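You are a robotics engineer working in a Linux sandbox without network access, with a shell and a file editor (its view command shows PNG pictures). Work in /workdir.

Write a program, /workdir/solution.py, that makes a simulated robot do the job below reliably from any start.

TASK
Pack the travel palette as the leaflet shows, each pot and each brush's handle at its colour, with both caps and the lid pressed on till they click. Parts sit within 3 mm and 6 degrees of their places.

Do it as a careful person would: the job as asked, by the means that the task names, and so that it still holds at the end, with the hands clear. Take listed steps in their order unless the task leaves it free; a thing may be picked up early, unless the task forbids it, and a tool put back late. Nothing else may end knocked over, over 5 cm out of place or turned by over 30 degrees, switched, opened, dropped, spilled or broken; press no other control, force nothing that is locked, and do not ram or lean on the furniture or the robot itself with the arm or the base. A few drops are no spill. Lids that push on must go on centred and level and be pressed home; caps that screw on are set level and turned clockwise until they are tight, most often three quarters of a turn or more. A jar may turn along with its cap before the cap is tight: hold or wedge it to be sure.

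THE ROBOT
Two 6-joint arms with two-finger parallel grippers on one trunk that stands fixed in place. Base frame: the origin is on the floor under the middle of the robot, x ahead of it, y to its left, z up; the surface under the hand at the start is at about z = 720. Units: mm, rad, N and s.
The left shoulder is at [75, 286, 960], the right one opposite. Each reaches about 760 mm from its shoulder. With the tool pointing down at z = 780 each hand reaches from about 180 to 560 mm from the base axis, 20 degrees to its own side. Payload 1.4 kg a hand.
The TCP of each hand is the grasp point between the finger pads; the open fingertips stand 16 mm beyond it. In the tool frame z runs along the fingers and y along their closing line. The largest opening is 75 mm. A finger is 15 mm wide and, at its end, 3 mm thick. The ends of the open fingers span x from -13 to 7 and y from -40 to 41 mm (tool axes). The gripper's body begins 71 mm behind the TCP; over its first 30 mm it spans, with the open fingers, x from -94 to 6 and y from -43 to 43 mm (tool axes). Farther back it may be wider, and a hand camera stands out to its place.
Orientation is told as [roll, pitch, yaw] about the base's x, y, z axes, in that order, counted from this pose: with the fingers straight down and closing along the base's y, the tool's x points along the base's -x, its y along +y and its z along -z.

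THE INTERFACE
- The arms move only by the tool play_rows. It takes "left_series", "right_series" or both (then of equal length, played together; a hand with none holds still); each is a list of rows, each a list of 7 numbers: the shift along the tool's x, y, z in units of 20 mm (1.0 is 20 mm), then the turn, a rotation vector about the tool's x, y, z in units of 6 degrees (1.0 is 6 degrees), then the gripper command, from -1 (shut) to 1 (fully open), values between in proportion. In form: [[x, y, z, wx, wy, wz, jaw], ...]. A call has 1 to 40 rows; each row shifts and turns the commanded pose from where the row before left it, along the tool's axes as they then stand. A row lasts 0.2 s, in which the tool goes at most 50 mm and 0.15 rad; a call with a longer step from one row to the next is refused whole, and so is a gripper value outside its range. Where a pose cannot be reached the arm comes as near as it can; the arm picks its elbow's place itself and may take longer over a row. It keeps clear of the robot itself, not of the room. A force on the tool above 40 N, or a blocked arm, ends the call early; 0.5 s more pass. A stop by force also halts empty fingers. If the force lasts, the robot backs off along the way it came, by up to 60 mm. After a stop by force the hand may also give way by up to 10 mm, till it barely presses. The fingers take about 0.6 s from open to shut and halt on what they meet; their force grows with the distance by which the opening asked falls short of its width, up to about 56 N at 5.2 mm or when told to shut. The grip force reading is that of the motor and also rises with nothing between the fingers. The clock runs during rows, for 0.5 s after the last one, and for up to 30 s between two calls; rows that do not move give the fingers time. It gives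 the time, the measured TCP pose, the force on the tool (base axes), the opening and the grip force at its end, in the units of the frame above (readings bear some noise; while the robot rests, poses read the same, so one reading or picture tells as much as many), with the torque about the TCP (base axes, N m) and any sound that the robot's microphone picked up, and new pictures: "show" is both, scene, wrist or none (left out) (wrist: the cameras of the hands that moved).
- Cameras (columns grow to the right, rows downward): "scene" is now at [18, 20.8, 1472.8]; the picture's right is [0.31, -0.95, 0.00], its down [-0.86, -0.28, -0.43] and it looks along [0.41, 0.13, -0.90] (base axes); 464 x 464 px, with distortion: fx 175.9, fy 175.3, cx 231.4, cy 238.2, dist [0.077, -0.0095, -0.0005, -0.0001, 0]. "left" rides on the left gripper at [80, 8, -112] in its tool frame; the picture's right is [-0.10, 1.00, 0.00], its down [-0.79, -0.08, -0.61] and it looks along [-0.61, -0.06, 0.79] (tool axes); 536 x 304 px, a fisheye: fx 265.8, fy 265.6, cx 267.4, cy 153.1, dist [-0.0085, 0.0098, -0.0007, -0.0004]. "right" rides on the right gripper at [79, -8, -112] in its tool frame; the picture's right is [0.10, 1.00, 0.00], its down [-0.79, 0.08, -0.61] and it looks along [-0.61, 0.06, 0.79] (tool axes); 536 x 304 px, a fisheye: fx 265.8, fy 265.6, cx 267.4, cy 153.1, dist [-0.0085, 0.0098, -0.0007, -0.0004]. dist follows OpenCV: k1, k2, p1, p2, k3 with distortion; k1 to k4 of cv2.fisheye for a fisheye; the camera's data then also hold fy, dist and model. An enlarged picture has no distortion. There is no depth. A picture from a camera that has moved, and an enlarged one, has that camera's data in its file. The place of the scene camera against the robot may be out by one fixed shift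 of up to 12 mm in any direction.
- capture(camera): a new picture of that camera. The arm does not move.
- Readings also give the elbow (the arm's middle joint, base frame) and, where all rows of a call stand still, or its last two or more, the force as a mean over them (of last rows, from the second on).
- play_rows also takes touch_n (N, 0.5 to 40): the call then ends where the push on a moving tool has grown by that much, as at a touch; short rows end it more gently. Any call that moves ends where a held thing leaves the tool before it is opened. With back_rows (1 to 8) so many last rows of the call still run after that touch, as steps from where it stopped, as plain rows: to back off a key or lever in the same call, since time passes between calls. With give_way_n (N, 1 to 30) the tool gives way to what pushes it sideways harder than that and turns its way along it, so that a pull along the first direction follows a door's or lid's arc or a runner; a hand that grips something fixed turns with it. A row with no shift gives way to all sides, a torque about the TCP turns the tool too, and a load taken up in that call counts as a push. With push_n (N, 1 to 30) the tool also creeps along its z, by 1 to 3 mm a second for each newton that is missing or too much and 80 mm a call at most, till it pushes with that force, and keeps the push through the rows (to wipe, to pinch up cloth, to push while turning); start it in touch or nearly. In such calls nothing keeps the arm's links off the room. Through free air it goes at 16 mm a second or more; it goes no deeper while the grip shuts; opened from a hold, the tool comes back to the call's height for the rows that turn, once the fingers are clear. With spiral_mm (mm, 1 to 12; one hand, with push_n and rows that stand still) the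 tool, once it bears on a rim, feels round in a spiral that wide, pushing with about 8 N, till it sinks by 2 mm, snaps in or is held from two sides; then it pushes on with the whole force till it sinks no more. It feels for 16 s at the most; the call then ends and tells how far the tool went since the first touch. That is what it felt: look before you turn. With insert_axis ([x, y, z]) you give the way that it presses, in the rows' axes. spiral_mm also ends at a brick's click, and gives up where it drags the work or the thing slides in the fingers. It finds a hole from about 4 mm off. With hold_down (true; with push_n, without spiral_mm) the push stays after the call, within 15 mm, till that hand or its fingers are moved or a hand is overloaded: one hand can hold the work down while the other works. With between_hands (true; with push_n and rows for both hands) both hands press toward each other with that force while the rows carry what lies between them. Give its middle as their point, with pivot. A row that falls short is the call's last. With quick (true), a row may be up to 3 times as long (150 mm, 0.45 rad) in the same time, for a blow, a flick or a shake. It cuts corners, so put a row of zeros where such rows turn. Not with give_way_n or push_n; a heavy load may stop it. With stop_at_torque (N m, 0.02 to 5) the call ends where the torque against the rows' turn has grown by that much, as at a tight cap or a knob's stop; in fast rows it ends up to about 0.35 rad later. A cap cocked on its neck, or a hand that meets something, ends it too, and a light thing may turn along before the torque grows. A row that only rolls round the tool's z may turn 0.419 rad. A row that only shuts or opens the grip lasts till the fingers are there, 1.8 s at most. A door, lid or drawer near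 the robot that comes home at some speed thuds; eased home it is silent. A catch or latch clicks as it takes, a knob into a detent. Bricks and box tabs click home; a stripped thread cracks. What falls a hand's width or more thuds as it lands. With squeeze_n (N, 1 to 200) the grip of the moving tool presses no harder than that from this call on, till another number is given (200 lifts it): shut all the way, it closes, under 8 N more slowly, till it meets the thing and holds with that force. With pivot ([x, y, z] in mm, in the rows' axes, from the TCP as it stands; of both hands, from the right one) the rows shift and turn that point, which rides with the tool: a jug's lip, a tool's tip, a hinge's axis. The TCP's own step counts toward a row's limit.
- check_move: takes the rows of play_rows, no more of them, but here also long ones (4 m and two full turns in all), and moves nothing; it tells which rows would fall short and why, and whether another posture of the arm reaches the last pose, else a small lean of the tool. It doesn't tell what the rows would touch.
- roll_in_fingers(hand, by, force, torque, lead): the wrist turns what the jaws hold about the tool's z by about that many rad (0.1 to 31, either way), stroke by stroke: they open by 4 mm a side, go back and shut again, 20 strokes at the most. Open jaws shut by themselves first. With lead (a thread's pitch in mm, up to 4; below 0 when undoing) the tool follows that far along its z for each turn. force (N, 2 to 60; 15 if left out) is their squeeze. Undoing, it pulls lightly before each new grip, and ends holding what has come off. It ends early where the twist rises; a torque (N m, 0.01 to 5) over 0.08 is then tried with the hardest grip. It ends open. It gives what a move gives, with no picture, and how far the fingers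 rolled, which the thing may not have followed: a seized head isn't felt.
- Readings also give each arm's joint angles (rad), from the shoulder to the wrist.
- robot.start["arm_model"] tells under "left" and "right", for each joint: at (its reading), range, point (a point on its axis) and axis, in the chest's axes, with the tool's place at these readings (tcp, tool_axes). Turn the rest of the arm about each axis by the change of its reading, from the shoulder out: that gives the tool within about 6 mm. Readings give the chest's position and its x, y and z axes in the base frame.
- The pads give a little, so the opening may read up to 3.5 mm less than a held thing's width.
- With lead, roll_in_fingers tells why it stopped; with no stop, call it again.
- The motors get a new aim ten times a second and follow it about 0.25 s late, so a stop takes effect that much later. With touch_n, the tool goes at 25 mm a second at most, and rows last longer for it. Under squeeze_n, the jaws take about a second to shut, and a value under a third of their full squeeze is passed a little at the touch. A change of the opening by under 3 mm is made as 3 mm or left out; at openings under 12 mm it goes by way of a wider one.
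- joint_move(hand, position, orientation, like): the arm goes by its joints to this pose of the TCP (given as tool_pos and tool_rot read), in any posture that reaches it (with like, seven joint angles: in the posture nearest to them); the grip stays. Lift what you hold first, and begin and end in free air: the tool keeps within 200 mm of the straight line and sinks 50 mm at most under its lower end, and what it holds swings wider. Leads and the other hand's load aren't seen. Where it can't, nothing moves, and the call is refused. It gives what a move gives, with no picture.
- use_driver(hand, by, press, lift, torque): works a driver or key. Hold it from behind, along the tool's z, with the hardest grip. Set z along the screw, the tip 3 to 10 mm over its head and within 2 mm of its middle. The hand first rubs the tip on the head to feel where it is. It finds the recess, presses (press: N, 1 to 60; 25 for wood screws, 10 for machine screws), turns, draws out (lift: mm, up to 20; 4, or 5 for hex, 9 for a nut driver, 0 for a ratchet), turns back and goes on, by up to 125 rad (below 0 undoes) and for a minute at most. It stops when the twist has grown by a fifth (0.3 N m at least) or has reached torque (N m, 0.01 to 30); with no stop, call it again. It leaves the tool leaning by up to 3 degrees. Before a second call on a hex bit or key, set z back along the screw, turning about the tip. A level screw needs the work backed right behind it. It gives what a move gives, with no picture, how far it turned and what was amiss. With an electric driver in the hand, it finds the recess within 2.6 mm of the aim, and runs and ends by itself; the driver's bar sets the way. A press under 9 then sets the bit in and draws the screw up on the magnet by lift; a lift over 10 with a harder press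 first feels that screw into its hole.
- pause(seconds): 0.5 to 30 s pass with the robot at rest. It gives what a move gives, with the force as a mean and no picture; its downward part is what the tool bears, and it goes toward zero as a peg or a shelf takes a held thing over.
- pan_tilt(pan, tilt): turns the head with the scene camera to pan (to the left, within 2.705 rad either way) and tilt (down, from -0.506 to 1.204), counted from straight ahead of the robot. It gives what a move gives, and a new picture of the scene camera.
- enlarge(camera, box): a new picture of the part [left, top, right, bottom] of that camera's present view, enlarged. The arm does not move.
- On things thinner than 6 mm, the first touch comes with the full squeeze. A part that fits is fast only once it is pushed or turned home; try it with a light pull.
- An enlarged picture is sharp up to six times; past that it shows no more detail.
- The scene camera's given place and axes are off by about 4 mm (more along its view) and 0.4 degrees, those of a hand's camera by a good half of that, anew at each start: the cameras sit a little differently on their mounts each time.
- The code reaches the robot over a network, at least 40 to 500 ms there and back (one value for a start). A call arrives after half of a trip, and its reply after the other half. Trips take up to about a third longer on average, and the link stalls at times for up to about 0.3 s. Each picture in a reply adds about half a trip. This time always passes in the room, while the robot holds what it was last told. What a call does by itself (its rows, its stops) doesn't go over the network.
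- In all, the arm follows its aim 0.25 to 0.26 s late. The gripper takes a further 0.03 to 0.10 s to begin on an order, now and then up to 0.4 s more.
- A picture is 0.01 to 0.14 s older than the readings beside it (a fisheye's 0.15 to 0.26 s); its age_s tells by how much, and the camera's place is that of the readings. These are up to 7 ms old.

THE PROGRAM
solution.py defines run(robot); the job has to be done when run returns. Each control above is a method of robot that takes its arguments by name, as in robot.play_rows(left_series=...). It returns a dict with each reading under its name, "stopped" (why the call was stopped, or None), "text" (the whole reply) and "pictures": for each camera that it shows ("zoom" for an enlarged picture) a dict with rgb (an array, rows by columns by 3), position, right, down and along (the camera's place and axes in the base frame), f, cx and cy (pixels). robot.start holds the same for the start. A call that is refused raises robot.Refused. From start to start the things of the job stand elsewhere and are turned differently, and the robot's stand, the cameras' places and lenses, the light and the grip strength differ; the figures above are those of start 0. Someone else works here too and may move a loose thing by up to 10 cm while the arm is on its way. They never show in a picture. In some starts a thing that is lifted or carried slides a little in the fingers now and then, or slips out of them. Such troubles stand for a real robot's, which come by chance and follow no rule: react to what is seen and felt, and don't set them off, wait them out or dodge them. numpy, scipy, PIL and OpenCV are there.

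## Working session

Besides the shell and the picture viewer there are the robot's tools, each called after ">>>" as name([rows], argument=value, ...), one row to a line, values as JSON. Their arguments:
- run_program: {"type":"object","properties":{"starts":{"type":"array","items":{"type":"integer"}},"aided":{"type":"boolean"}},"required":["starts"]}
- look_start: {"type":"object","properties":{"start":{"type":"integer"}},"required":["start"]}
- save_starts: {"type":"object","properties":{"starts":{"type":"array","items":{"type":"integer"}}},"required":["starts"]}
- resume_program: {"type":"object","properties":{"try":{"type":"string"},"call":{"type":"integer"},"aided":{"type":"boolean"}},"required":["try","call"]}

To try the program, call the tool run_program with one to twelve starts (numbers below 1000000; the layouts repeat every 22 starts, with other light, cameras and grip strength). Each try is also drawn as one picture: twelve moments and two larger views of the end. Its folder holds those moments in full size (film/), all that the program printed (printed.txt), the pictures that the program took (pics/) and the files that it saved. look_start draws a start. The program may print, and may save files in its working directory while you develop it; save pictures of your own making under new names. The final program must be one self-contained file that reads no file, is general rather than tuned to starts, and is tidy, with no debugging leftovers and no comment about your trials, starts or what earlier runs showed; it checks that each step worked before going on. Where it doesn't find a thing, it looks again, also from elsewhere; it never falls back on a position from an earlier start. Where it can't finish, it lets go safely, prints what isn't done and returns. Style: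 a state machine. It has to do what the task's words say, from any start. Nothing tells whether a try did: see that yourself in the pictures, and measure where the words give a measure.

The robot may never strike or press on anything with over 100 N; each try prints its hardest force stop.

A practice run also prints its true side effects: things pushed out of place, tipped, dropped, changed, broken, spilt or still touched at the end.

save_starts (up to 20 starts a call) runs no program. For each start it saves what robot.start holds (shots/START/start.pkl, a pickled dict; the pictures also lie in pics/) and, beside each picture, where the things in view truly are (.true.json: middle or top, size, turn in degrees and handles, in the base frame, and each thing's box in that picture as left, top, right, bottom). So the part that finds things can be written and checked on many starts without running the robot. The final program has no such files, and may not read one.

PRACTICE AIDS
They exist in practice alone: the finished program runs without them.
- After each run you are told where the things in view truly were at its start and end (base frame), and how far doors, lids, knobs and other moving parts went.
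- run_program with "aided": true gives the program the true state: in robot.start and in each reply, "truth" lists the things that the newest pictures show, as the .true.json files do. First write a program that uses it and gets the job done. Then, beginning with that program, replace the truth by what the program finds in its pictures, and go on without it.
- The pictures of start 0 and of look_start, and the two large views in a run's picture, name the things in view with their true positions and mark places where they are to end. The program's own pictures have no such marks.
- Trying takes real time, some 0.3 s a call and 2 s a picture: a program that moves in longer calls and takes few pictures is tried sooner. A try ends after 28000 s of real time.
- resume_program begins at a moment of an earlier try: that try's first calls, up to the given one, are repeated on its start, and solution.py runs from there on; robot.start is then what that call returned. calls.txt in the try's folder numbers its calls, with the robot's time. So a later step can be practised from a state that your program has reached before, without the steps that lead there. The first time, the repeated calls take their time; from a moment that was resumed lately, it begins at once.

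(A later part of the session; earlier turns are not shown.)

```bash
cd /workdir/dev/src; cat h_task.py
```

```text
# ---------------------------------------------------------------- the head

class Head:
    """The scene camera; the tray tells by how much its given pose is off."""

    def __init__(self, robot):
        self.robot, self.correction, self.balance, self.wide = robot, Pose(), np.ones(3), None

    def face(self, point):
        pan = float(np.arctan2(point[1] - 60, point[0]))
        self.wide = self.robot.pan_tilt(pan=pan, tilt=1.0)["pictures"]["scene"]

    def look(self, frame, area):
        """An enlarged view of an area (x0, x1, y0, y1) in a frame, with the robot's shelf masked."""
        wide = self.wide
        local = (self.correction @ camera_pose(wide)).inv(frame(corners_of((*area, 0, 10))))
        matrix = np.array([[wide["f"], 0, wide["cx"]], [0, wide["fy"], wide["cy"]], [0, 0, 1]])
        pixels = cv2.projectPoints(local, np.zeros(3), np.zeros(3), matrix, np.array(wide["dist"]))[0][:, 0]
        box = np.clip(np.r_[pixels.min(0), pixels.max(0)], 0, len(wide["rgb"]) - 1)
        picture = self.robot.enlarge(camera="scene", box=[int(v) for v in box])["pictures"]["zoom"]
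        view = View(picture, self.correction @ camera_pose(picture), self.balance)
        view.cover(view.free, self.correction(corners_of(SHELF)))
        return view


# ---------------------------------------------------------------- the job

TRAY_AREA = (-170, 170, -190, 190)
SURVEY_AREAS = (TRAY_AREA, (-200, 240, -470, -170), (-170, 170, 170, 480))
TRAY_TURNS = np.radians(np.arange(-12, 13, 3))
STOWED = {"aside": (300, 440, 930, 30 * DEG), "parked": (30, 590, 950, 90 * DEG)}
FOUND = 1.05
# How far above its place a part is still clear of what takes it, and how far above it may come to bear.
ENTRY = {"pot": DECK - WELL_FLOOR, "cap": 8.0, "brush": RIB_TOP - NOTCH + 2, "lid": LIP - LEDGE}
BEARING = {"pot": 4.0, "cap": 5.5, "brush": 3.5, "lid": 5.5}
# Where a part is aimed, from its place, each time that it doesn't go in.
NUDGES = np.array([(0, 0, 0), (0, 0, 0), (1.5, 0, 0), (-1.5, 0, 0), (0, 1.5, 0), (0, -1.5, 0)])
MOST_ATTEMPTS, MOST_TROUBLES = 14, 20


class Packer:
    """The state machine: each state is a method that gives the next one."""

    def __init__(self, robot):
        self.robot, self.head, self.parts = robot, Head(robot), leaflet_parts()
        self.arms = [Arm(robot, "left"), Arm(robot, "right")]
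        self.stowed = {arm: None for arm in self.arms}
        self.ground = Ground(Pose(), np.full(Ground.SIZE, BOARD_Z + 80, np.float32))
        self.board = self.tray = self.arm = self.part = self.move = self.held = None
        self.shunned, self.audited, self.troubles, self.misses = [], False, 0, 0

    def run(self):
        state = self.find_tray
        while state and self.troubles < MOST_TROUBLES + 4:
            try:
                state = state()
            except (Trouble, self.robot.Refused, np.linalg.LinAlgError, cv2.error) as trouble:
                print("Trouble in %s: %s" % (state.__name__, trouble))
                self.troubles += 1
                state = self.recover
        undone = [part.name for part in self.parts if not part.packed]
        print("Not done: " + ", ".join(undone) if undone else "The palette is packed.")

    # ---- the world

    def others(self, part):
        return [other for other in self.parts if other is not part and other.pose is not None]

    def pot_under(self, cap):
        return next(part for part in self.parts if part.kind == "pot" and part.paint == cap.paint)

    def set_tray(self, pose):
        """Takes note of where the tray stands; what is packed goes with it."""
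        tray = Pose([*pose.p[:2], BOARD_Z], swing(pose.axis, Z) @ pose.R)
        for part in self.parts:
            if part.packed:
                part.pose = tray @ self.tray.inv @ part.pose
        self.board, self.tray = self.board or tray, tray
        self.ground = Ground.bare(self.board, tray)

    def goal(self, part):
        """A part's place in the world; a cap's is on its pot, which has some play in its well."""
        goal = self.tray @ part.goal
        if part.kind == "cap":
            play = (self.pot_under(part).pose.p - goal.p) * [1, 1, 0]
            goal = goal.shifted(play / max(norm(play), 1))
        return goal

    def support(self, part):
        """What a part may rest on."""
        return self.ground.with_parts([other for other in self.others(part) if other.packed or other.kind == "brush"])

    def seated(self, part, pose):
        """The nearest pose in which a part rests level on something, or None."""
        if leaning(pose) or part.kind == "brush":
            return None
        goal = self.goal(part) if part.kind != "cap" or self.pot_under(part).packed else None
        if goal and norm((pose.p - goal.p) * [1, 1, 0.5 if part.snaps else 2]) < 8:
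            return squared(Pose([*pose.p[:2], goal.p[2]], pose.R)) if part.clicked == part.snaps else None
        return self.support(part).seated(part, pose)

    def in_place(self, part):
        miss = part.pose - aligned(part, self.goal(part), part.pose)
        if part.snaps:
            return part.clicked and norm(miss[:2]) < 12
        return norm(miss[:3]) < (2 if part.slim and part.attempts < 3 else 2.8) and norm(miss[3:]) < 5 * DEG

    def as_planned(self):
        """Takes the part's newest pose into the move; tells whether the plan still suits it."""
        source = aligned(self.part, self.part.pose, self.move.source)
        change, self.move.source = source - self.move.source, source
        return norm(change[:3]) < 10 and norm(change[3:]) < 0.2

    def aim(self):
        """The tool's pose that puts the held part at its place."""
        move, part = self.move, self.part
        place = aligned(part, self.goal(part), move.place).shifted(NUDGES[self.misses]) if move.final else move.place
        return aligned(part, place, place @ move.grip @ self.held) @ self.held.inv

    # ---- moving about

    def travel(self, pose):
        self.stowed[self.arm] = None
        if self.held is None:
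            self.arm.travel(pose, self.ground.with_parts(self.others(None)))
        else:
            load = self.held(np.vstack([self.part.shape.skin, *self.part.shape.solids]))
            self.arm.travel(pose, self.ground.with_parts(self.others(self.part)), load)

    def stow(self, arm, where):
        """Takes an arm to the side ("aside") or out of the head's sight ("parked")."""
        if self.stowed[arm] not in (where, "parked"):
            x, y, z, yaw = STOWED[where]
            pose = Pose([x, arm.side * y, z], tool_axes(arm.side * yaw, 0))
            arm.travel(pose, self.ground.with_parts(self.others(None)), height=860)
            self.stowed[arm] = where

    def call_on(self, arm):
        """Makes room for an arm, which is to work next."""
        self.arm = arm
        self.stow(next(other for other in self.arms if other is not arm), "aside")

    def viewpoint(self, point, height, turned=0.0, least_pitch=0.0):
        """A pose at a height over the board from which the hand's camera sees a point, or None."""
        arm, poses = self.arm, []
        offset = point - arm.links.points[0]
        for extra, pitch in itertools.product((0, 45, -45, 90, -90), np.arange(least_pitch, 50 * DEG, 5 * DEG)):
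            R = tool_axes(np.arctan2(offset[1], offset[0]) + turned + extra * DEG, pitch)
            eye, ray = R @ arm.mount.p, R @ [-0.48, 0, 0.88]
            poses.append(Pose(point - eye - ray * (point[2] - eye[2] - BOARD_Z - height) / ray[2], R))
        q, possible = arm.postures(np.array([pose.p for pose in poses]), np.array([pose.R for pose in poses]))
        possible &= (q[:, 2] > 0.6) & (arm.links.shelf_room(q) > 30)
        return poses[possible.argmax()] if possible.any() else None

    # ---- looking

    def unhidden(self, view, part):
        """The mask of a view without the parts that may hide this one (or the tray, for None)."""
        free = view.free.copy()
        for other in self.others(part):
            if part is None or view.depth(other.pose.p) < view.depth(part.pose.p) - 8:
                view.cover(free, other.pose(other.shape.hull), 4)
        return free

    def sight_tray(self, view, doubtful=False):
        """Finds the tray in a view, where it is expected or within a hand's width of that."""
        free = self.unhidden(view, None)
        if view.shows(TRAY_MARKS(self.tray, view.pose.p)[0], free).sum() < 50:
            return None
        fits = [Fit(self.tray)]
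        for reach in () if doubtful else (14, 50):
            if fits[-1].support < 0.72:
                near = slide_edges(view, TRAY_MARKS, self.tray, reach, free)
                fits.append(fit_tray(view, near, spread(10, 0.04), free))
        rough = fits[-1].support < 0.72 and search_tray(view, self.tray, 110, TRAY_TURNS)
        if rough:
            fits.append(fit_tray(view, rough, spread(30, 0.1), free, 8))
        fit = max(fits, key=lambda fit: fit.support)
        return fit if fit.support > 0.55 and fit.matched > 60 else None

    def anchor(self, view):
        """Learns the arm's errors from the tray, if a view shows enough of it."""
        arm = self.arm
        fit = self.sight_tray(view, not arm.calibrated)
        if fit is None:
            return False
        if not arm.calibrated:
            gains = white_balance(view, fit.pose)
            arm.balance = arm.balance if gains is None else gains
        elif norm((fit.pose.p - self.tray.p)[:2]) > 20:
            if fit.support < 0.75:
                return False
            self.set_tray(fit.pose)
        arm.learn(fit.pose, self.tray, fit.information, np.r_[[0.2] * 3, [0.001] * 3])
        view.pose = arm.camera
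        return True

    def sight_near(self, view, part, slack):
        """Finds a part within some mm of its last known pose; in deep shadow its edges alone tell."""
        free, ground = self.unhidden(view, part), self.support(part)
        known = part.pose if ground.uneven(part.pose.p) else squared(part.pose)
        reach = int(np.clip(slack * view.f / view.depth(known.p), 3, 24))
        starts = known, slide_edges(view, part.shape.edges, known, reach, free)
        fits = [fit_resting(view, part, start, ground, free) for start in starts]
        if part.slim:
            poses = [known.nudged(np.r_[0, 0, 0, Z * angle * DEG]) for angle in (0, -2, 2, -5, 5)]
        else:
            poses = [known] + ground.stances(part, known.p, 9) * (slack > 10 or part.kind == "cap")
        fits += best_stances(view, part, poses, ground, free, slack)
        fits = [fit for fit in fits if fit.score > FOUND or fit.support > (0.55 if fit.score > 0.6 else 0.85)]
        return max(fits, key=lambda fit: fit.merit, default=None)

    def sight(self, view, part, slack):
        """Finds a part near its last known pose or, failing that, anywhere in a view."""
        fit = part.pose and self.sight_near(view, part, slack)
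        if fit:
            return fit
        twins = [other for other in self.others(part) if other.paint == part.paint and other.slim == part.slim]
        return next((fit for fit in search_part(view, part, self.support(part), view.free)
                     if fit.score > FOUND and fit.support > 0.5
                     and all(norm(fit.pose.p - twin.pose.p) > 22 for twin in twins if not twin.lost)), None)

    def still_there(self, view, part):
        """Whether a view shows a packed part at its place; what is under a cap or the lid can't have left."""
        if any(other.clicked and (other.kind == "lid" or (part.kind, part.paint) == ("pot", other.paint)) for other in self.parts):
            return True
        fit = self.sight_near(view, part, 5)
        return fit is not None and norm(np.cross(fit.pose.p - part.pose.p, unit(part.pose.p - view.pose.p))) < 4

    def track(self, slack, wide=False):
        """Measures the part while it isn't held, and learns from the tray or from what the part rests on."""
        arm, part = self.arm, self.part
        view = arm.look(WIDE if wide or part.kind == "brush" else CLOSE)
        anchored = self.anchor(view)
        fit = self.sight(view, part, slack)
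        part.lost = fit is None
        if part.lost:
            return False
        known, part.pose = part.pose, fit.pose
        if part.kind == "brush":
            return True
        free, leans = self.unhidden(view, part), leaning(fit.pose)
        fit = fit_part(view, part, fit.pose, spread(10, 0.1), free)
        in_hand, rest = arm.tool.inv @ fit.pose, not leans and self.seated(part, fit.pose)
        if rest and not anchored:
            stayed = known is not None and norm(rest.p - known.p) < 12 and not part.slim
            across, tilt = 3 if stayed else 300, 0.05 if part.slim else 0.015
            arm.learn(fit.pose, Pose([*(known if stayed else rest).p[:2], rest.p[2]], rest.R), fit.information,
                      np.array([across, across, 1, tilt, tilt, 3]))
            view.pose = arm.camera
        part.pose = arm.tool @ in_hand
        rest = not leans and self.seated(part, part.pose)
        if rest:
            level = fit_part(view, part, part.pose, spread([8, 8, 0.05], [0.001, 0.001, 0.1]), free, rest)
            part.pose = level.pose if level.support > fit.support - 0.15 else part.pose
        return True

    def sight_held(self, view):
        """Finds the held part: as it was, slid in the fingers, or turned in them too; the simpler, the likelier."""
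        part, tool = self.part, self.arm.tool
        expected, axes = tool @ self.held, np.kron(np.eye(2), tool.R)

        def fits(starts, slide, pitch):
            roll = 0.001 if part.kind == "lid" else 0.01
            prior = axes @ spread([slide, 0.3, slide], [roll, pitch, roll]) @ axes.T
            return [fit_part(view, part, start, prior, view.free, expected) for start in starts]

        def slid(angles):
            poses = [expected.nudged(np.r_[0, 0, 0, tool.R[:, 1] * angle * DEG]) for angle in angles]
            return [pose for _, pose in match_colours(view, part, poses, 10, view.free)]
        dropped = [expected.shifted(-Z * drop) for drop in (0, 3, 6)]
        if part.kind == "brush":
            return fits([expected], 0.05, 0.001)[0]
        options = [(fit, 0) for fit in fits([expected], 1, 0.001)]
        options += [(fit, 0.12) for fit in fits(dropped + slid([0]), 4, 0.001)]
        options += [(fit, 0.25 if part.kind == "cap" else 0.45) for fit in fits(slid(range(-25, 26, 10)), 4, 0.15)
                    if norm((fit.pose - expected)[3:]) > 5 * DEG]
        return max(options, key=lambda option: option[0].merit - option[1])[0]

    def inspect(self):
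        """Measures the held part and the tray; tells whether the tray was seen."""
        arm, part = self.arm, self.part
        view = arm.look(WIDE if part.kind == "brush" else CLOSE)
        fit = self.sight_held(view)
        if fit.support > 0.5 or part.kind == "brush":
            self.held = arm.tool.inv @ fit.pose
        part.pose = arm.tool @ self.held
        anchored = self.anchor(view) or (self.move.final and self.anchor(arm.look(WIDE)))
        part.pose = arm.tool @ self.held
        return anchored

    def misfit(self):
        """How far sideways any point of the held part is from where it is aimed."""
        points = self.held(self.part.shape.skin)
        return norm((self.aim()(points) - self.arm.tool(points))[:, :2], axis=1).max()

    # ---- the states

    def find_tray(self):
        """Finds the tray with the head's camera, which fixes the world's frame."""
        for arm in self.arms:
            self.stow(arm, "parked")
        for y in (180, -120, 480):
            guess = Pose([440, y, BOARD_Z])
            self.head.face(guess.p)
            rough = search_tray(self.head.look(guess, (-230, 230, -280, 280)), guess, 200, TRAY_TURNS)
            if rough is None:
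                continue
            self.head.face(rough.p)
            view = self.head.look(rough, TRAY_AREA)
            rough = search_tray(view, rough, 30, TRAY_TURNS) or rough
            fit = fit_tray(view, rough, spread(30, [0.02, 0.02, 0.1]), reach=3)
            if fit.support > 0.7:
                self.set_tray(fit.pose)
                self.head.correction, self.head.balance = self.tray @ fit.pose.inv, white_balance(view, fit.pose)
                return self.survey
        raise Trouble("the tray isn't in sight")

    def survey(self):
        """Checks with the head's camera that what is packed is still there, and finds all that isn't."""
        for arm in self.arms:
            self.stow(arm, "parked")
        views = [self.head.look(self.board, area) for area in SURVEY_AREAS]
        fit = self.sight_tray(views[0])
        if fit and norm((fit.pose.p - self.tray.p)[:2]) > 2:
            self.set_tray(fit.pose)
        loose = [part for part in self.parts if not part.packed]
        gone = [part for part in self.parts if part.packed and not self.still_there(views[0], part)]
        for view, part in itertools.product(views, self.parts):
            part.lost = part in loose + gone
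            part.packed = not part.lost
            if part.packed:
                view.cover(view.free, part.pose(part.shape.hull), 2)
        sightings = [(part, fit) for part in loose for view in views
                     for fit in search_part(view, part, self.support(part), view.free) if fit.score > FOUND]
        for part, fit in sorted(sightings, key=lambda sighting: -sighting[1].score):
            taken = any(other.slim == part.slim and norm(other.pose.p - fit.pose.p) < (9 if part.slim else 22)
                        for other in self.parts if not other.lost and not other.packed)
            if part.lost and not taken:
                part.pose, part.lost = self.seated(part, fit.pose) or fit.pose, False
        return self.choose

    def choose(self):
        """Plans the next move of the first part that isn't packed."""
        self.move, self.part = None, next((part for part in self.parts if not part.packed), None)
        part = self.part
        if part is None or part.attempts >= MOST_ATTEMPTS:
            return self.finish
        if part.kind == "lid" and not self.audited:
            self.audited = True
            return self.survey
        if part.lost:
            return self.seek
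        self.move = Planner(self.arms, self.ground.with_parts(self.others(part)), part, self.shunned).plan(self.goal(part))
        if self.move is None:
            part.attempts += 3
            return self.seek
        self.call_on(self.move.arm)
        return self.approach if self.arm.calibrated else self.calibrate

    def calibrate(self):
        """Learns an arm's errors from several views of the tray."""
        arm, fingers, anchors = self.arm, False, 0
        arm.set_opening(FULL_OPENING)
        for y, height, turned, pitch in ((0, 140, 0, 0), (-50, 110, 30, 0), (50, 110, -30, 0), (0, 90, 0, 25)):
            pose = self.viewpoint(self.tray([0, y + 20 + 50 * min(arm.side, 0), DECK]), height, turned * DEG, pitch * DEG)
            if pose:
                self.travel(pose)
                view = arm.look(WIDE)
                fingers = fingers or arm.find_fingers(view)
                anchors += self.anchor(view)
        if not fingers or anchors < 2:
            raise Trouble("the %s hand couldn't find its bearings" % arm.hand)
        arm.calibrated = True
        return self.choose

    def seek(self):
        """Looks for the part with the hands' cameras, where it last was and then ever farther off."""
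        part = self.part
        points = [self.board([x, y, 10]) for x in (-170, 0, 170) for y in range(-420, 421, 120)]
        last = points[1] if part.pose is None else part.pose.p
        for point in sorted(points + [last], key=lambda point: norm(point - last)):
            self.call_on(self.arms[int(point[1] < 0)])
            if not self.arm.calibrated:
                return self.calibrate
            pose = self.viewpoint(point, 110)
            if pose:
                self.arm.jaw = 1.0
                self.travel(pose)
                if self.track(22, wide=True):
                    part.packed = self.in_place(part)
                    return self.choose
        part.attempts += MOST_ATTEMPTS // 2
        raise Trouble("the %s isn't in sight" % part.name)

    def approach(self):
        """Brings the open fingers over the part and finds it from there."""
        move, arm, part = self.move, self.arm, self.part
        part.attempts += 1
        arm.jaw = 2 * move.opening / FULL_OPENING - 1
        self.travel((move.source @ move.grip).shifted(Z * HOVER))
        if not self.track(22):
            part.missed_at.append(part.pose.p)
            raise Trouble("the %s isn't where it was" % part.name)
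        part.packed = self.in_place(part)
        return self.grasp if self.as_planned() and not part.packed else self.choose

    def grasp(self):
        move, arm, part = self.move, self.arm, self.part
        arm.step((move.source @ move.grip).shifted(Z * (HOVER - 10)), 10)
        arm.step((move.source @ move.grip).shifted(Z * 11), 10)
        if not self.track(6):
            raise Trouble("the %s isn't between the fingers" % part.name)
        if not self.as_planned():
            return self.choose
        arm.settle((move.source @ move.grip).shifted(Z * 5), 1.0)
        if arm.lower((move.source @ move.grip).p[2]) > 3:
            raise Trouble("the fingers met something by the %s" % part.name)
        arm.set_opening(0, squeeze_n=SQUEEZE[part.kind])
        if not -5 < arm.opening - WIDTH[part.kind] < 2.5:
            raise Trouble("the fingers didn't close on the %s" % part.name)
        self.held, arm.least_opening = between_pads(part, arm.tool.inv @ move.source), 0.6 * arm.opening
        self.misses = 0
        return self.carry

    def carry(self):
        """Takes the part to over its place, high enough to clear the neighbours if the arm is off."""
        arm, part, hover = self.arm, self.part, Z * (ENTRY[self.part.kind] + 32)
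        self.travel(self.aim().shifted(hover))
        anchored = self.inspect()
        for _ in range(2):
            if self.misfit() > 6:
                (self.travel if self.misfit() > 25 else arm.step)(self.aim().shifted(hover))
                anchored = self.inspect()
        if not self.move.final:
            return self.set_down
        if not anchored and part.attempts < 3:
            raise Trouble("the tray isn't in sight")
        if not arm.postures(self.aim().p[None], self.aim().R[None])[1][0]:
            raise Trouble("the %s can't be put in as it is held" % part.name)
        return self.insert

    def set_down(self):
        """Sets the part down at a resting place."""
        self.arm.step(self.aim().shifted(Z * 16))
        self.arm.settle(self.aim().shifted(Z * 8), 2)
        self.arm.lower(self.aim().p[2] - 8)
        return self.release

    def insert(self):
        """Lines the part up just over its place, and lowers it in."""
        arm, part, entry = self.arm, self.part, ENTRY[self.part.kind]
        arm.step(self.aim().shifted(Z * (entry + 12)), 8)
        for _ in range(4):
            arm.settle(self.aim().shifted(Z * (entry + 4)), 0.7)
            if self.inspect() and self.misfit() < 1.2:
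                break
        else:
            arm.settle(self.aim().shifted(Z * (entry + 3)), 0.7)
        arm.clicked = False
        if arm.lower(self.aim().p[2] - 2) - 2 > BEARING[part.kind]:
            return self.lift_again
        return self.press if part.snaps else self.release

    def press(self):
        self.part.clicked = self.arm.press() or self.part.clicked
        self.arm.relax()
        return self.release if self.part.clicked else self.lift_again

    def lift_again(self):
        """Takes the part off a place that it didn't go into, for another go."""
        self.arm.relax()
        self.arm.step(self.arm.tool.shifted(Z * (ENTRY[self.part.kind] + 14)))
        if self.misses + 1 == len(NUDGES):
            raise Trouble("the %s doesn't go into its place" % self.part.name)
        self.misses += 1
        self.inspect()
        return self.insert

    def release(self):
        arm, part = self.arm, self.part
        arm.relax()
        part.pose, self.held = self.aim() @ self.held, None
        arm.set_opening(opening_to_leave(part))
        there = arm.tool
        arm.step(there.shifted(Z * 12))
        arm.step(there.shifted(Z * 34), 10)
        return self.verify

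    def verify(self):
        part = self.part
        if not self.track(8 if self.move.final else 22):
            raise Trouble("the %s isn't where it was put" % part.name)
        part.packed = self.in_place(part)
        return self.choose

    def recover(self):
        """Takes a held part back to where it was, or else lets go of it gently, and takes stock."""
        arm, move, holding = self.arm, self.move, self.arm and self.arm.least_opening
        if move and (holding or self.held is None and not self.part.lost):
            self.shunned.append((arm, (move.place if holding else move.source) @ move.grip))
        if holding and move.place is not move.source:
            arm.relax()
            self.move, self.misses = Move(arm, move.grip, move.source, move.source, False, move.opening), 0
            return self.carry
        if self.held is not None:
            self.part.pose, self.held = arm.tool @ self.held, None
        self.move = None
        if move:
            arm.least_opening = None
            if holding:
                arm.lower(TABLE_Z)
            arm.relax()
            arm.set_opening(max(arm.opening, opening_to_leave(self.part)))
            arm.step(arm.tool.shifted(Z * 30))
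        if self.troubles >= MOST_TROUBLES:
            return self.finish
        return self.survey if self.tray else self.find_tray

    def finish(self):
        for arm in self.arms:
            self.stow(arm, "parked")


def run(robot):
    Packer(robot).run()
```

```bash
cd /workdir/dev/src; cat f_arm.py
```

```text
# ---------------------------------------------------------------- the arms

class Trouble(Exception):
    """A step didn't go as planned."""


# A finger in the tool's frame, from its tip back: z, far side x, thickness. Its near side is straight.
FINGER = np.array([(16, -5, 2.2), (12, -8, 2.6), (8, -11.9, 3.3), (4, -15.5, 4.0), (0, -18.7, 4.75),
                   (-6, -22.5, 5.8), (-12, -26.5, 6.8), (-25, -45, 12.15), (-40, -70, 18.6),
                   (-54, -94, 24.1), (-66, -94, 27)])
FINGER_NEAR, FULL_OPENING = 5.8, 75.0
GRIPPER_BODY = (-94, 7, -62, 62, -100, -60)
# Links' masses (kg) for the gravity term of the error model: upper arm, forearm, wrist, roll, gripper.
MASSES = (1.4, 1.0, 0.45, 0.4, 0.7)
# The joints' stiffness (N mm / rad), and by how much each trails its command for friction.
STIFFNESS = np.array([80e3, 80e3, 80e3, 10e3, 10e3, 10e3])
FRICTION = np.array([1.2, 5.5, 1.5, 2.2, 1.8, 1.5]) * 1e-3
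# The shelf that the arms stand on, and balls (x, y, z, radius) about the hand that must keep off it;
# the last three lie on the camera's line of sight.
SHELF = np.array([-100, 163, -435, 435, 829, 855])
HAND_BALLS = np.array([(0, 0, 0, 38), (80, 8, -112, 20), (80, -8, -112, 20), (-40, 0, -130, 50), (0, 0, -170, 50)]
                      + [(x, y, -85, 34) for x in (0, -60) for y in (45, -45)]
                      + [(x, 0, 44 - 2 * x, -6.5) for x in (50, 60, 70)])
CLEARANCE = 22.0
# Parts of a hand camera's picture that show the fingers and what lies under the camera.
CLOSE, WIDE = (124, 0, 412, 180), (80, 0, 456, 180)


def finger_slices(opening, side):
    return np.array([[(x, side * (opening / 2 + y), z) for x in (far, FINGER_NEAR) for y in (0, thick)]
                     for z, far, thick in FINGER])


def finger_outline(opening):
    """The fingers' edges as their own camera sees them against the background."""
    edges = []
    for side in (1, -1):
        slices = finger_slices(opening, side)
        edges += [segment(a, b, 3) for a, b in zip(slices[1:9, 3], slices[2:10, 3])]
        edges += [segment(a, b, 3) for a, b in zip(slices[2:6, 0], slices[3:7, 0])]
    points, tangents = joined(edges)
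    return lambda pose, eye: (pose(points), tangents @ pose.R.T)


def apply(matrices, vectors):
    return np.einsum("...ij,...j->...i", matrices, vectors)


def skew(v):
    return np.cross(np.eye(3), v[..., None, :])


class Linkage:
    """An arm's nominal kinematics, for many postures at once."""
    JOINTS = [0, 1, 3, 4, 5, 6]

    def __init__(self, start, hand):
        model, chest = start["arm_model"][hand], np.array(start["chest position"])
        self.at, self.limits, points, axes = (np.array(model[key])[self.JOINTS] for key in ("at", "range", "point", "axis"))
        self.points, self.axes = points + chest, unit(axes)
        u, _, v = np.linalg.svd(np.array(model["tool_axes"]).T)
        self.tool = Pose(np.array(model["tcp"]) + chest, u @ v)

    def chain(self, q):
        """The tool's positions and rotations, and the joints' points and axes."""
        R, shift, points, axes = np.tile(np.eye(3), (len(q), 1, 1)), np.zeros((len(q), 3)), [], []
        for point, axis, angle in zip(self.points, self.axes, (q - self.at).T):
            points.append(R @ point + shift)
            axes.append(R @ axis)
            cross, angle = skew(axis), angle[:, None, None]
            R = R @ (np.eye(3) + np.sin(angle) * cross + (1 - np.cos(angle)) * (cross @ cross))
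            shift = points[-1] - R @ point
        return R @ self.tool.p + shift, R @ self.tool.R, np.stack(points, 1), np.stack(axes, 1)

    def pose(self, q):
        p, R, _, _ = self.chain(q[None])
        return Pose(p[0], R[0])

    def shelf_room(self, q):
        p, R, _, _ = self.chain(q)
        centres = p[:, None] + HAND_BALLS[:, :3] @ R.transpose(0, 2, 1)
        outside = np.maximum(SHELF[0::2] - centres, centres - SHELF[1::2]).clip(0)
        return (norm(outside, axis=2) - HAND_BALLS[:, 3]).min(1)

    def slack(self, q):
        """How far each posture is from a joint's end, a stretched elbow or a shoulder that leans back."""
        return np.c_[q - self.limits[:, 0], self.limits[:, 1] - q, q[:, 2] - 0.33, q[:, 1] + 0.33].min(1)

    @staticmethod
    def jacobian(p, points, axes):
        return np.concatenate([np.cross(axes, p[:, None] - points), axes], 2).transpose(0, 2, 1)

    def first_guess(self, p, R):
        def heading(v):
            return np.arctan2(v[..., 1], v[..., 0])
        q = np.tile([0, 0.7, 1.3, 1.3, self.at[4], 0], (len(p), 1))
        swung = heading(p - 200 * R[:, :, 2] - self.points[0]) - heading(self.points[3] - self.points[0])
        q[:, 0] = self.at[0] + swung * np.sign(self.axes[0, 2])
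        rolled = heading(R[:, :, 1]) - heading(self.tool.R[:, 1]) - swung
        q[:, 5] = self.at[5] + rolled * np.sign(self.axes[5, 2])
        q[:, [0, 5]] = (q[:, [0, 5]] + np.pi) % (2 * np.pi) - np.pi
        return q

    def solve(self, p, R, q=None, rounds=12):
        """Joint angles for tool poses, and by how much they miss."""
        q = self.first_guess(p, R) if q is None else q
        weight = np.r_[1, 1, 1, 200, 200, 200]
        for _ in range(rounds):
            reached, rotation, points, axes = self.chain(q)
            miss = np.c_[p - reached, turn_of(R @ rotation.transpose(0, 2, 1))] * weight
            if np.abs(miss).max() < 0.02:
                break
            J = self.jacobian(reached, points, axes) * weight[:, None]
            Jt = J.transpose(0, 2, 1)
            step = np.linalg.solve(Jt @ J + 30 * np.eye(6), Jt @ miss[..., None])[..., 0]
            q = np.clip(q + step / np.maximum(1, np.abs(step).max(1, keepdims=True) / 0.4), *self.limits.T)
        return q, norm(miss, axis=1)

    def error_terms(self, q, lash):
        """How the tool's true pose differs from its reading for one unit of each error of the arm."""
        p, R, points, axes = self.chain(q)
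        J = self.jacobian(p, points, axes)
        centres = np.stack([points[:, 1:3].mean(1), points[:, 2:4].mean(1), points[:, 4], points[:, 5],
                            p - R @ [40, 0, 90]], 1)
        moments = np.cross(centres[:, None] - points[:, :, None], -9.81e-3 * Z) * np.triu(np.ones((6, 5)), -1)[..., None]
        load = np.einsum("njmk,m,njk->nj", moments, MASSES, axes)[:, None]
        rigid = np.zeros((len(q), 6, 14))
        rigid[:, :, :6] = np.eye(6)
        rigid[:, :3, 3:6] = -skew(p - points[:, 0])
        rigid[:, 3:, 6:9] = rigid[:, :3, 9:12] = R
        rigid[:, :3, 12:] = unit(np.diff(points[:, 1:4], axis=1)).transpose(0, 2, 1)
        ripples = [J * wave(2 * q[:, None]) for wave in (np.sin, np.cos)]
        return np.concatenate([J, J, J * load, J * np.tanh(load / 0.05), J * lash, *ripples, rigid], 2)


# Deviations of those errors: passing ones, joint offsets, sag, play under load, play on reversal,
# ripple, the base's shift and tilt, the hand's turn and shift on the wrist, and the links' lengths.
PASSING = np.array([0.0025, 0.002, 0.003, 0.003, 0.002, 0.005])
ERROR_SPREAD = np.r_[PASSING, [0.035] * 6, 0, 0.003, 0.006, 0.02, 0.02, 0, 0, 0, 0, 0.01, 0.003, 0,
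                     0.003, 0.0015, 0.0015, 0.0015, 0.002, 0.005, [0.003] * 12,
                     [7] * 3, [0.008] * 3, [0.004] * 3, [1.5] * 3, 2, 2]


class Arm:
    """Moves one arm to true poses in the world, by way of a learnt model of its errors."""

    def __init__(self, robot, hand):
        self.robot, self.hand = robot, hand
        self.side = 1 if hand == "left" else -1
        self.links = Linkage(robot.start, hand)
        self.errors, self.doubt = np.zeros(len(ERROR_SPREAD)), np.diag(ERROR_SPREAD ** 2)
        self.q, self.lash = self.links.at, np.zeros(6)
        self.read(robot.start)
        self.wish, self.drag, self.command, self.jaw = self.q, np.zeros(6), self.reading, 1.0
        self.mount = self.given_mount = self.reading.inv @ camera_pose(robot.start["pictures"][hand])
        self.balance, self.calibrated = np.ones(3), False
        self.least_opening, self.clicked = None, False

    # ---- where the tool is

    def read(self, reply):
        self.opening, self.push = reply[self.hand + "_opening"], reply[self.hand + "_contact_force"][2]
        self.take_joints(np.array(reply[self.hand + "_joint angles"])[Linkage.JOINTS])

    def take_joints(self, q):
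        keep = np.ones(len(self.errors))
        keep[:6] = np.exp(-(np.abs(q - self.q) + 0.3 * norm(q - self.q) + 0.002) / 0.15)
        self.errors = self.errors * keep
        self.doubt *= np.outer(keep, keep)
        self.doubt[:6, :6] += np.diag(PASSING ** 2 * (1 - keep[:6] ** 2))
        self.lash, self.q = self.lash_at(q), q
        self.reading, self.terms = self.links.pose(q), self.links.error_terms(q[None], self.lash)[0]

    def lash_at(self, q):
        return np.clip(self.lash + (q - self.q) / 0.006, -1, 1)

    @property
    def tool(self):
        return self.reading.nudged(self.terms @ self.errors)

    @property
    def camera(self):
        return self.tool @ self.mount

    def learn(self, seen, true, information, leeway):
        """Updates the error model: a thing was seen at one pose and is, within a leeway, at another."""
        weight = np.linalg.solve(np.eye(6) + information @ np.diag(np.square(leeway)), information)
        lever = np.eye(6)
        lever[:3, 3:] = -skew(seen.p - self.tool.p)
        H, in_hand, before = lever @ self.terms, self.tool.inv @ seen, self.errors
        gain = self.doubt @ H.T @ np.linalg.solve(np.eye(6) + weight @ H @ self.doubt @ H.T, weight)
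        for _ in range(3):
            self.errors = before + gain @ ((true - self.tool @ in_hand) + H @ (self.errors - before))
        self.doubt = self.doubt - gain @ H @ self.doubt
        self.doubt = (self.doubt + self.doubt.T) / 2

    def lasting_errors(self, q):
        return self.links.error_terms(q, np.zeros(6))[:, :, 6:] @ self.errors[6:]

    def postures(self, p, R):
        """Joint angles that truly bring the tool to these poses, and whether the arm can take them."""
        q, _ = self.links.solve(p, R, rounds=7)
        error = self.lasting_errors(q)
        q, miss = self.links.solve(p - error[:, :3], turn(-error[:, 3:]) @ R, q, rounds=7)
        return q, (miss < 1) & (self.links.slack(q) > 0.03) & (self.links.shelf_room(q) > 6)

    def posture_near(self, pose):
        """Joint angles for a pose or, if need be, for one that is farther in or out or more upright."""
        outward = unit((pose.p - self.links.points[0]) * [1, 1, 0])
        righting = turn_of(swing(pose.axis, 0.2 * outward - Z))
        changes = itertools.product(range(-120, 121, 5), (0, 0.1, 0.25, 0.5, 1))
        shifts, shares = np.array(sorted(changes, key=lambda change: abs(change[0]) + 150 * change[1])).T
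        q, possible = self.postures(pose.p + np.outer(shifts, outward), turn(np.outer(shares, righting)) @ pose.R)
        if not possible.any():
            raise Trouble("the %s arm can't get there" % self.hand)
        return q[possible.argmax()]

    def joints_for(self, pose):
        """What the joints will read when the tool is truly at a pose nearby."""
        q = self.q
        for _ in range(4):
            errors = self.errors.copy()
            errors[:6] *= np.exp(-np.abs(q - self.q) / 0.15)
            reading = pose.nudged(-self.links.error_terms(q[None], self.lash_at(q))[0] @ errors)
            q = (q + 3 * self.links.solve(reading.p[None], reading.R[None], q[None])[0][0]) / 4
        return q

    # ---- moving

    def play(self, wishes, **options):
        """Plays one row for each set of joint angles, leading each joint by its friction."""
        rows, before = [], (self.wish, self.drag, self.command)
        for wish in wishes:
            self.drag = np.clip(self.drag + (wish - self.wish) / 0.0015, -1, 1)
            command = self.links.pose(wish + self.drag * FRICTION)
            step, self.wish, self.command = self.command.inv @ command, wish, command
            rows.append([float(v) for v in (*step.p / 20, *turn_of(step.R) / (6 * DEG), self.jaw)])
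        try:
            reply = self.robot.play_rows(**{self.hand + "_series": rows}, **options)
        except self.robot.Refused as refusal:
            self.wish, self.drag, self.command = before
            raise Trouble("a move of the %s arm was refused: %s" % (self.hand, refusal))
        self.read(reply)
        self.clicked |= any(word in str(reply.get("heard")) for word in ("snap", "click"))
        fault = reply["stopped"] or next((line for line in reply["text"].splitlines() if "out of reach" in line), None)
        if fault:
            self.wish, self.drag, self.command = self.q, np.zeros(6), self.reading
        if self.least_opening and self.opening < self.least_opening:
            self.least_opening = None
            raise Trouble("the part slipped out of the %s hand" % self.hand)
        if fault:
            raise Trouble("the %s arm was held up: %s" % (self.hand, fault))

    def follow(self, *legs):
        """Commands legs (joint angles, mm a row) that are straight in the joints, with a rest after each."""
        wishes, last = [], self.wish
        for wish, pace in legs:
            wish = np.clip(wish, self.links.limits[:, 0] + 0.02, self.links.limits[:, 1] - 0.02)
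            p, R, _, _ = self.links.chain(np.linspace(last, wish, 9))
            turns = norm(turn_of(R[1:] @ R[:-1].transpose(0, 2, 1)), axis=1)
            count = max(8 * norm(np.diff(p, axis=0), axis=1).max() / pace, 8 * turns.max() / 0.11,
                        np.abs(wish - last).max() / 0.13)
            wishes += [*np.linspace(last, wish, int(count) + 2)[1:], wish]
            last = wish
        for first in range(0, len(wishes), 40):
            self.play(wishes[first:first + 40])

    def travel(self, pose, ground, load=np.zeros((0, 3)), height=0.0):
        """Rises over all that is in the way, goes across and comes down at a pose; load is in the tool's frame."""
        start, points = self.tool, np.vstack([self.outline(FULL_OPENING), load])
        for _ in range(10):
            ends = [self.posture_near(end.shifted(Z * max(height - end.p[2], 0))) for end in (start, pose)]
            q = np.linspace(*ends, 50)
            (p, R, _, _), error = self.links.chain(q), self.lasting_errors(q)
            p, R = p + error[:, :3], turn(error[:, 3:]) @ R
            swept = p[:, None] + points @ R.transpose(0, 2, 1)
            lack = (ground.under(swept, 15) - swept[..., 2]).max(1) + CLEARANCE
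            lack = np.maximum(lack, 15 * (self.links.shelf_room(q) < 5))
            if lack.max() < 1:
                break
            height = max(height, p[lack.argmax(), 2]) + lack.max() + 1
        else:
            raise Trouble("the %s arm has no free way" % self.hand)
        legs = [(ends[1], 35)] + [(self.posture_near(pose), 18)] * bool(height > pose.p[2])
        if height > start.p[2]:
            legs[:0] = [(self.joints_for(start.shifted(Z * min(height - start.p[2], 20))), 12), (ends[0], 20)]
        self.follow(*legs)

    def step(self, pose, pace=6):
        """Goes to a true pose nearby, making up for what the joints have fallen short so far."""
        self.follow((self.joints_for(pose) + np.clip(self.wish - self.q, -0.015, 0.015), pace))

    def settle(self, pose, tolerance, tries=3):
        for _ in range(tries):
            self.step(pose)
            miss = pose - self.tool
            if norm(miss[:2]) < tolerance and abs(miss[2]) < 2 and norm(miss[3:]) < 0.012 * tolerance:
                break

    def lower(self, height):
        """Lowers the tool straight down till it is at a height or bears on something; gives the gap that is left."""
        start, lead, free_push, sunk = self.tool, self.wish - self.q, max(self.push, 0), 0.0
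        while self.tool.p[2] - height > 0.7:
            sunk += min(self.tool.p[2] - height, 3.5)
            self.follow((self.joints_for(start.shifted(-Z * sunk)) + lead, 4))
            if sunk - (start.p[2] - self.tool.p[2]) > 6 or self.push > free_push + 4.5:
                break
        return self.tool.p[2] - height

    def press(self):
        """Pushes straight down ever harder till something clicks; tells whether it did."""
        for force in (10, 16, 22, 28, 33):
            if not self.clicked:
                p, _, points, axes = self.links.chain(self.q[None])
                self.follow((self.q - self.links.jacobian(p, points, axes)[0, 2] * force / STIFFNESS, 7))
        return self.clicked

    def relax(self):
        """Takes the push off the tool without moving it."""
        for _ in range(3):
            if np.abs(self.wish - self.q).max() > 0.004:
                self.follow((self.q, 15))

    def set_opening(self, opening, **options):
        self.jaw, self.least_opening = float(np.clip(2 * opening / FULL_OPENING - 1, -1, 1)), None
        self.play([self.wish] * 2, **options)

    # ---- seeing

    def look(self, box):
        """A view from the hand's camera, with the hand itself masked."""
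        picture = self.robot.enlarge(camera=self.hand, box=list(box))["pictures"]["zoom"]
        reading = camera_pose(picture) @ self.given_mount.inv
        self.take_joints(self.links.solve(reading.p[None], reading.R[None], self.q[None])[0][0])
        view = View(picture, self.camera, self.balance)
        view.cover(view.free, self.tool(corners_of(GRIPPER_BODY)), 6)
        for side in (1, -1):
            slices = self.tool(finger_slices(self.opening, side))
            for pair in zip(slices, slices[1:]):
                view.cover(view.free, np.vstack(pair), 5 if self.calibrated else 14)
        return view

    def find_fingers(self, view):
        """Corrects the camera's place on its mount by where the open fingers show in a view."""
        outline = finger_outline(self.opening)
        start = slide_edges(view, outline, self.tool, 20, view.whole)
        fit = fit_edges(view, outline, start, spread(3, 0.002), (6, 4, 2, 2), view.whole, self.tool)
        shift = self.tool.inv(fit.pose.p)
        if fit.support < 0.75 or norm(shift) > 16:
            return False
        self.mount = self.mount.shifted(-shift)
        view.pose = self.camera
        return True

    def outline(self, opening):
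        """Points of the hand that may touch something, in the tool's frame."""
        points = []
        for side in (1, -1):
            slices = finger_slices(opening, side)
            share = np.linspace(0, len(slices) - 1, 17)
            points += [np.stack([np.interp(share, np.arange(len(slices)), slices[:, corner, k]) for k in range(3)], 1)
                       for corner in range(4)]
        points.append(joined(rectangle(*GRIPPER_BODY[:4], GRIPPER_BODY[5], 5))[0])
        points.append(self.mount(corners_of((-17, 17, -17, 17, -24, 4))))
        return np.vstack(points)
```

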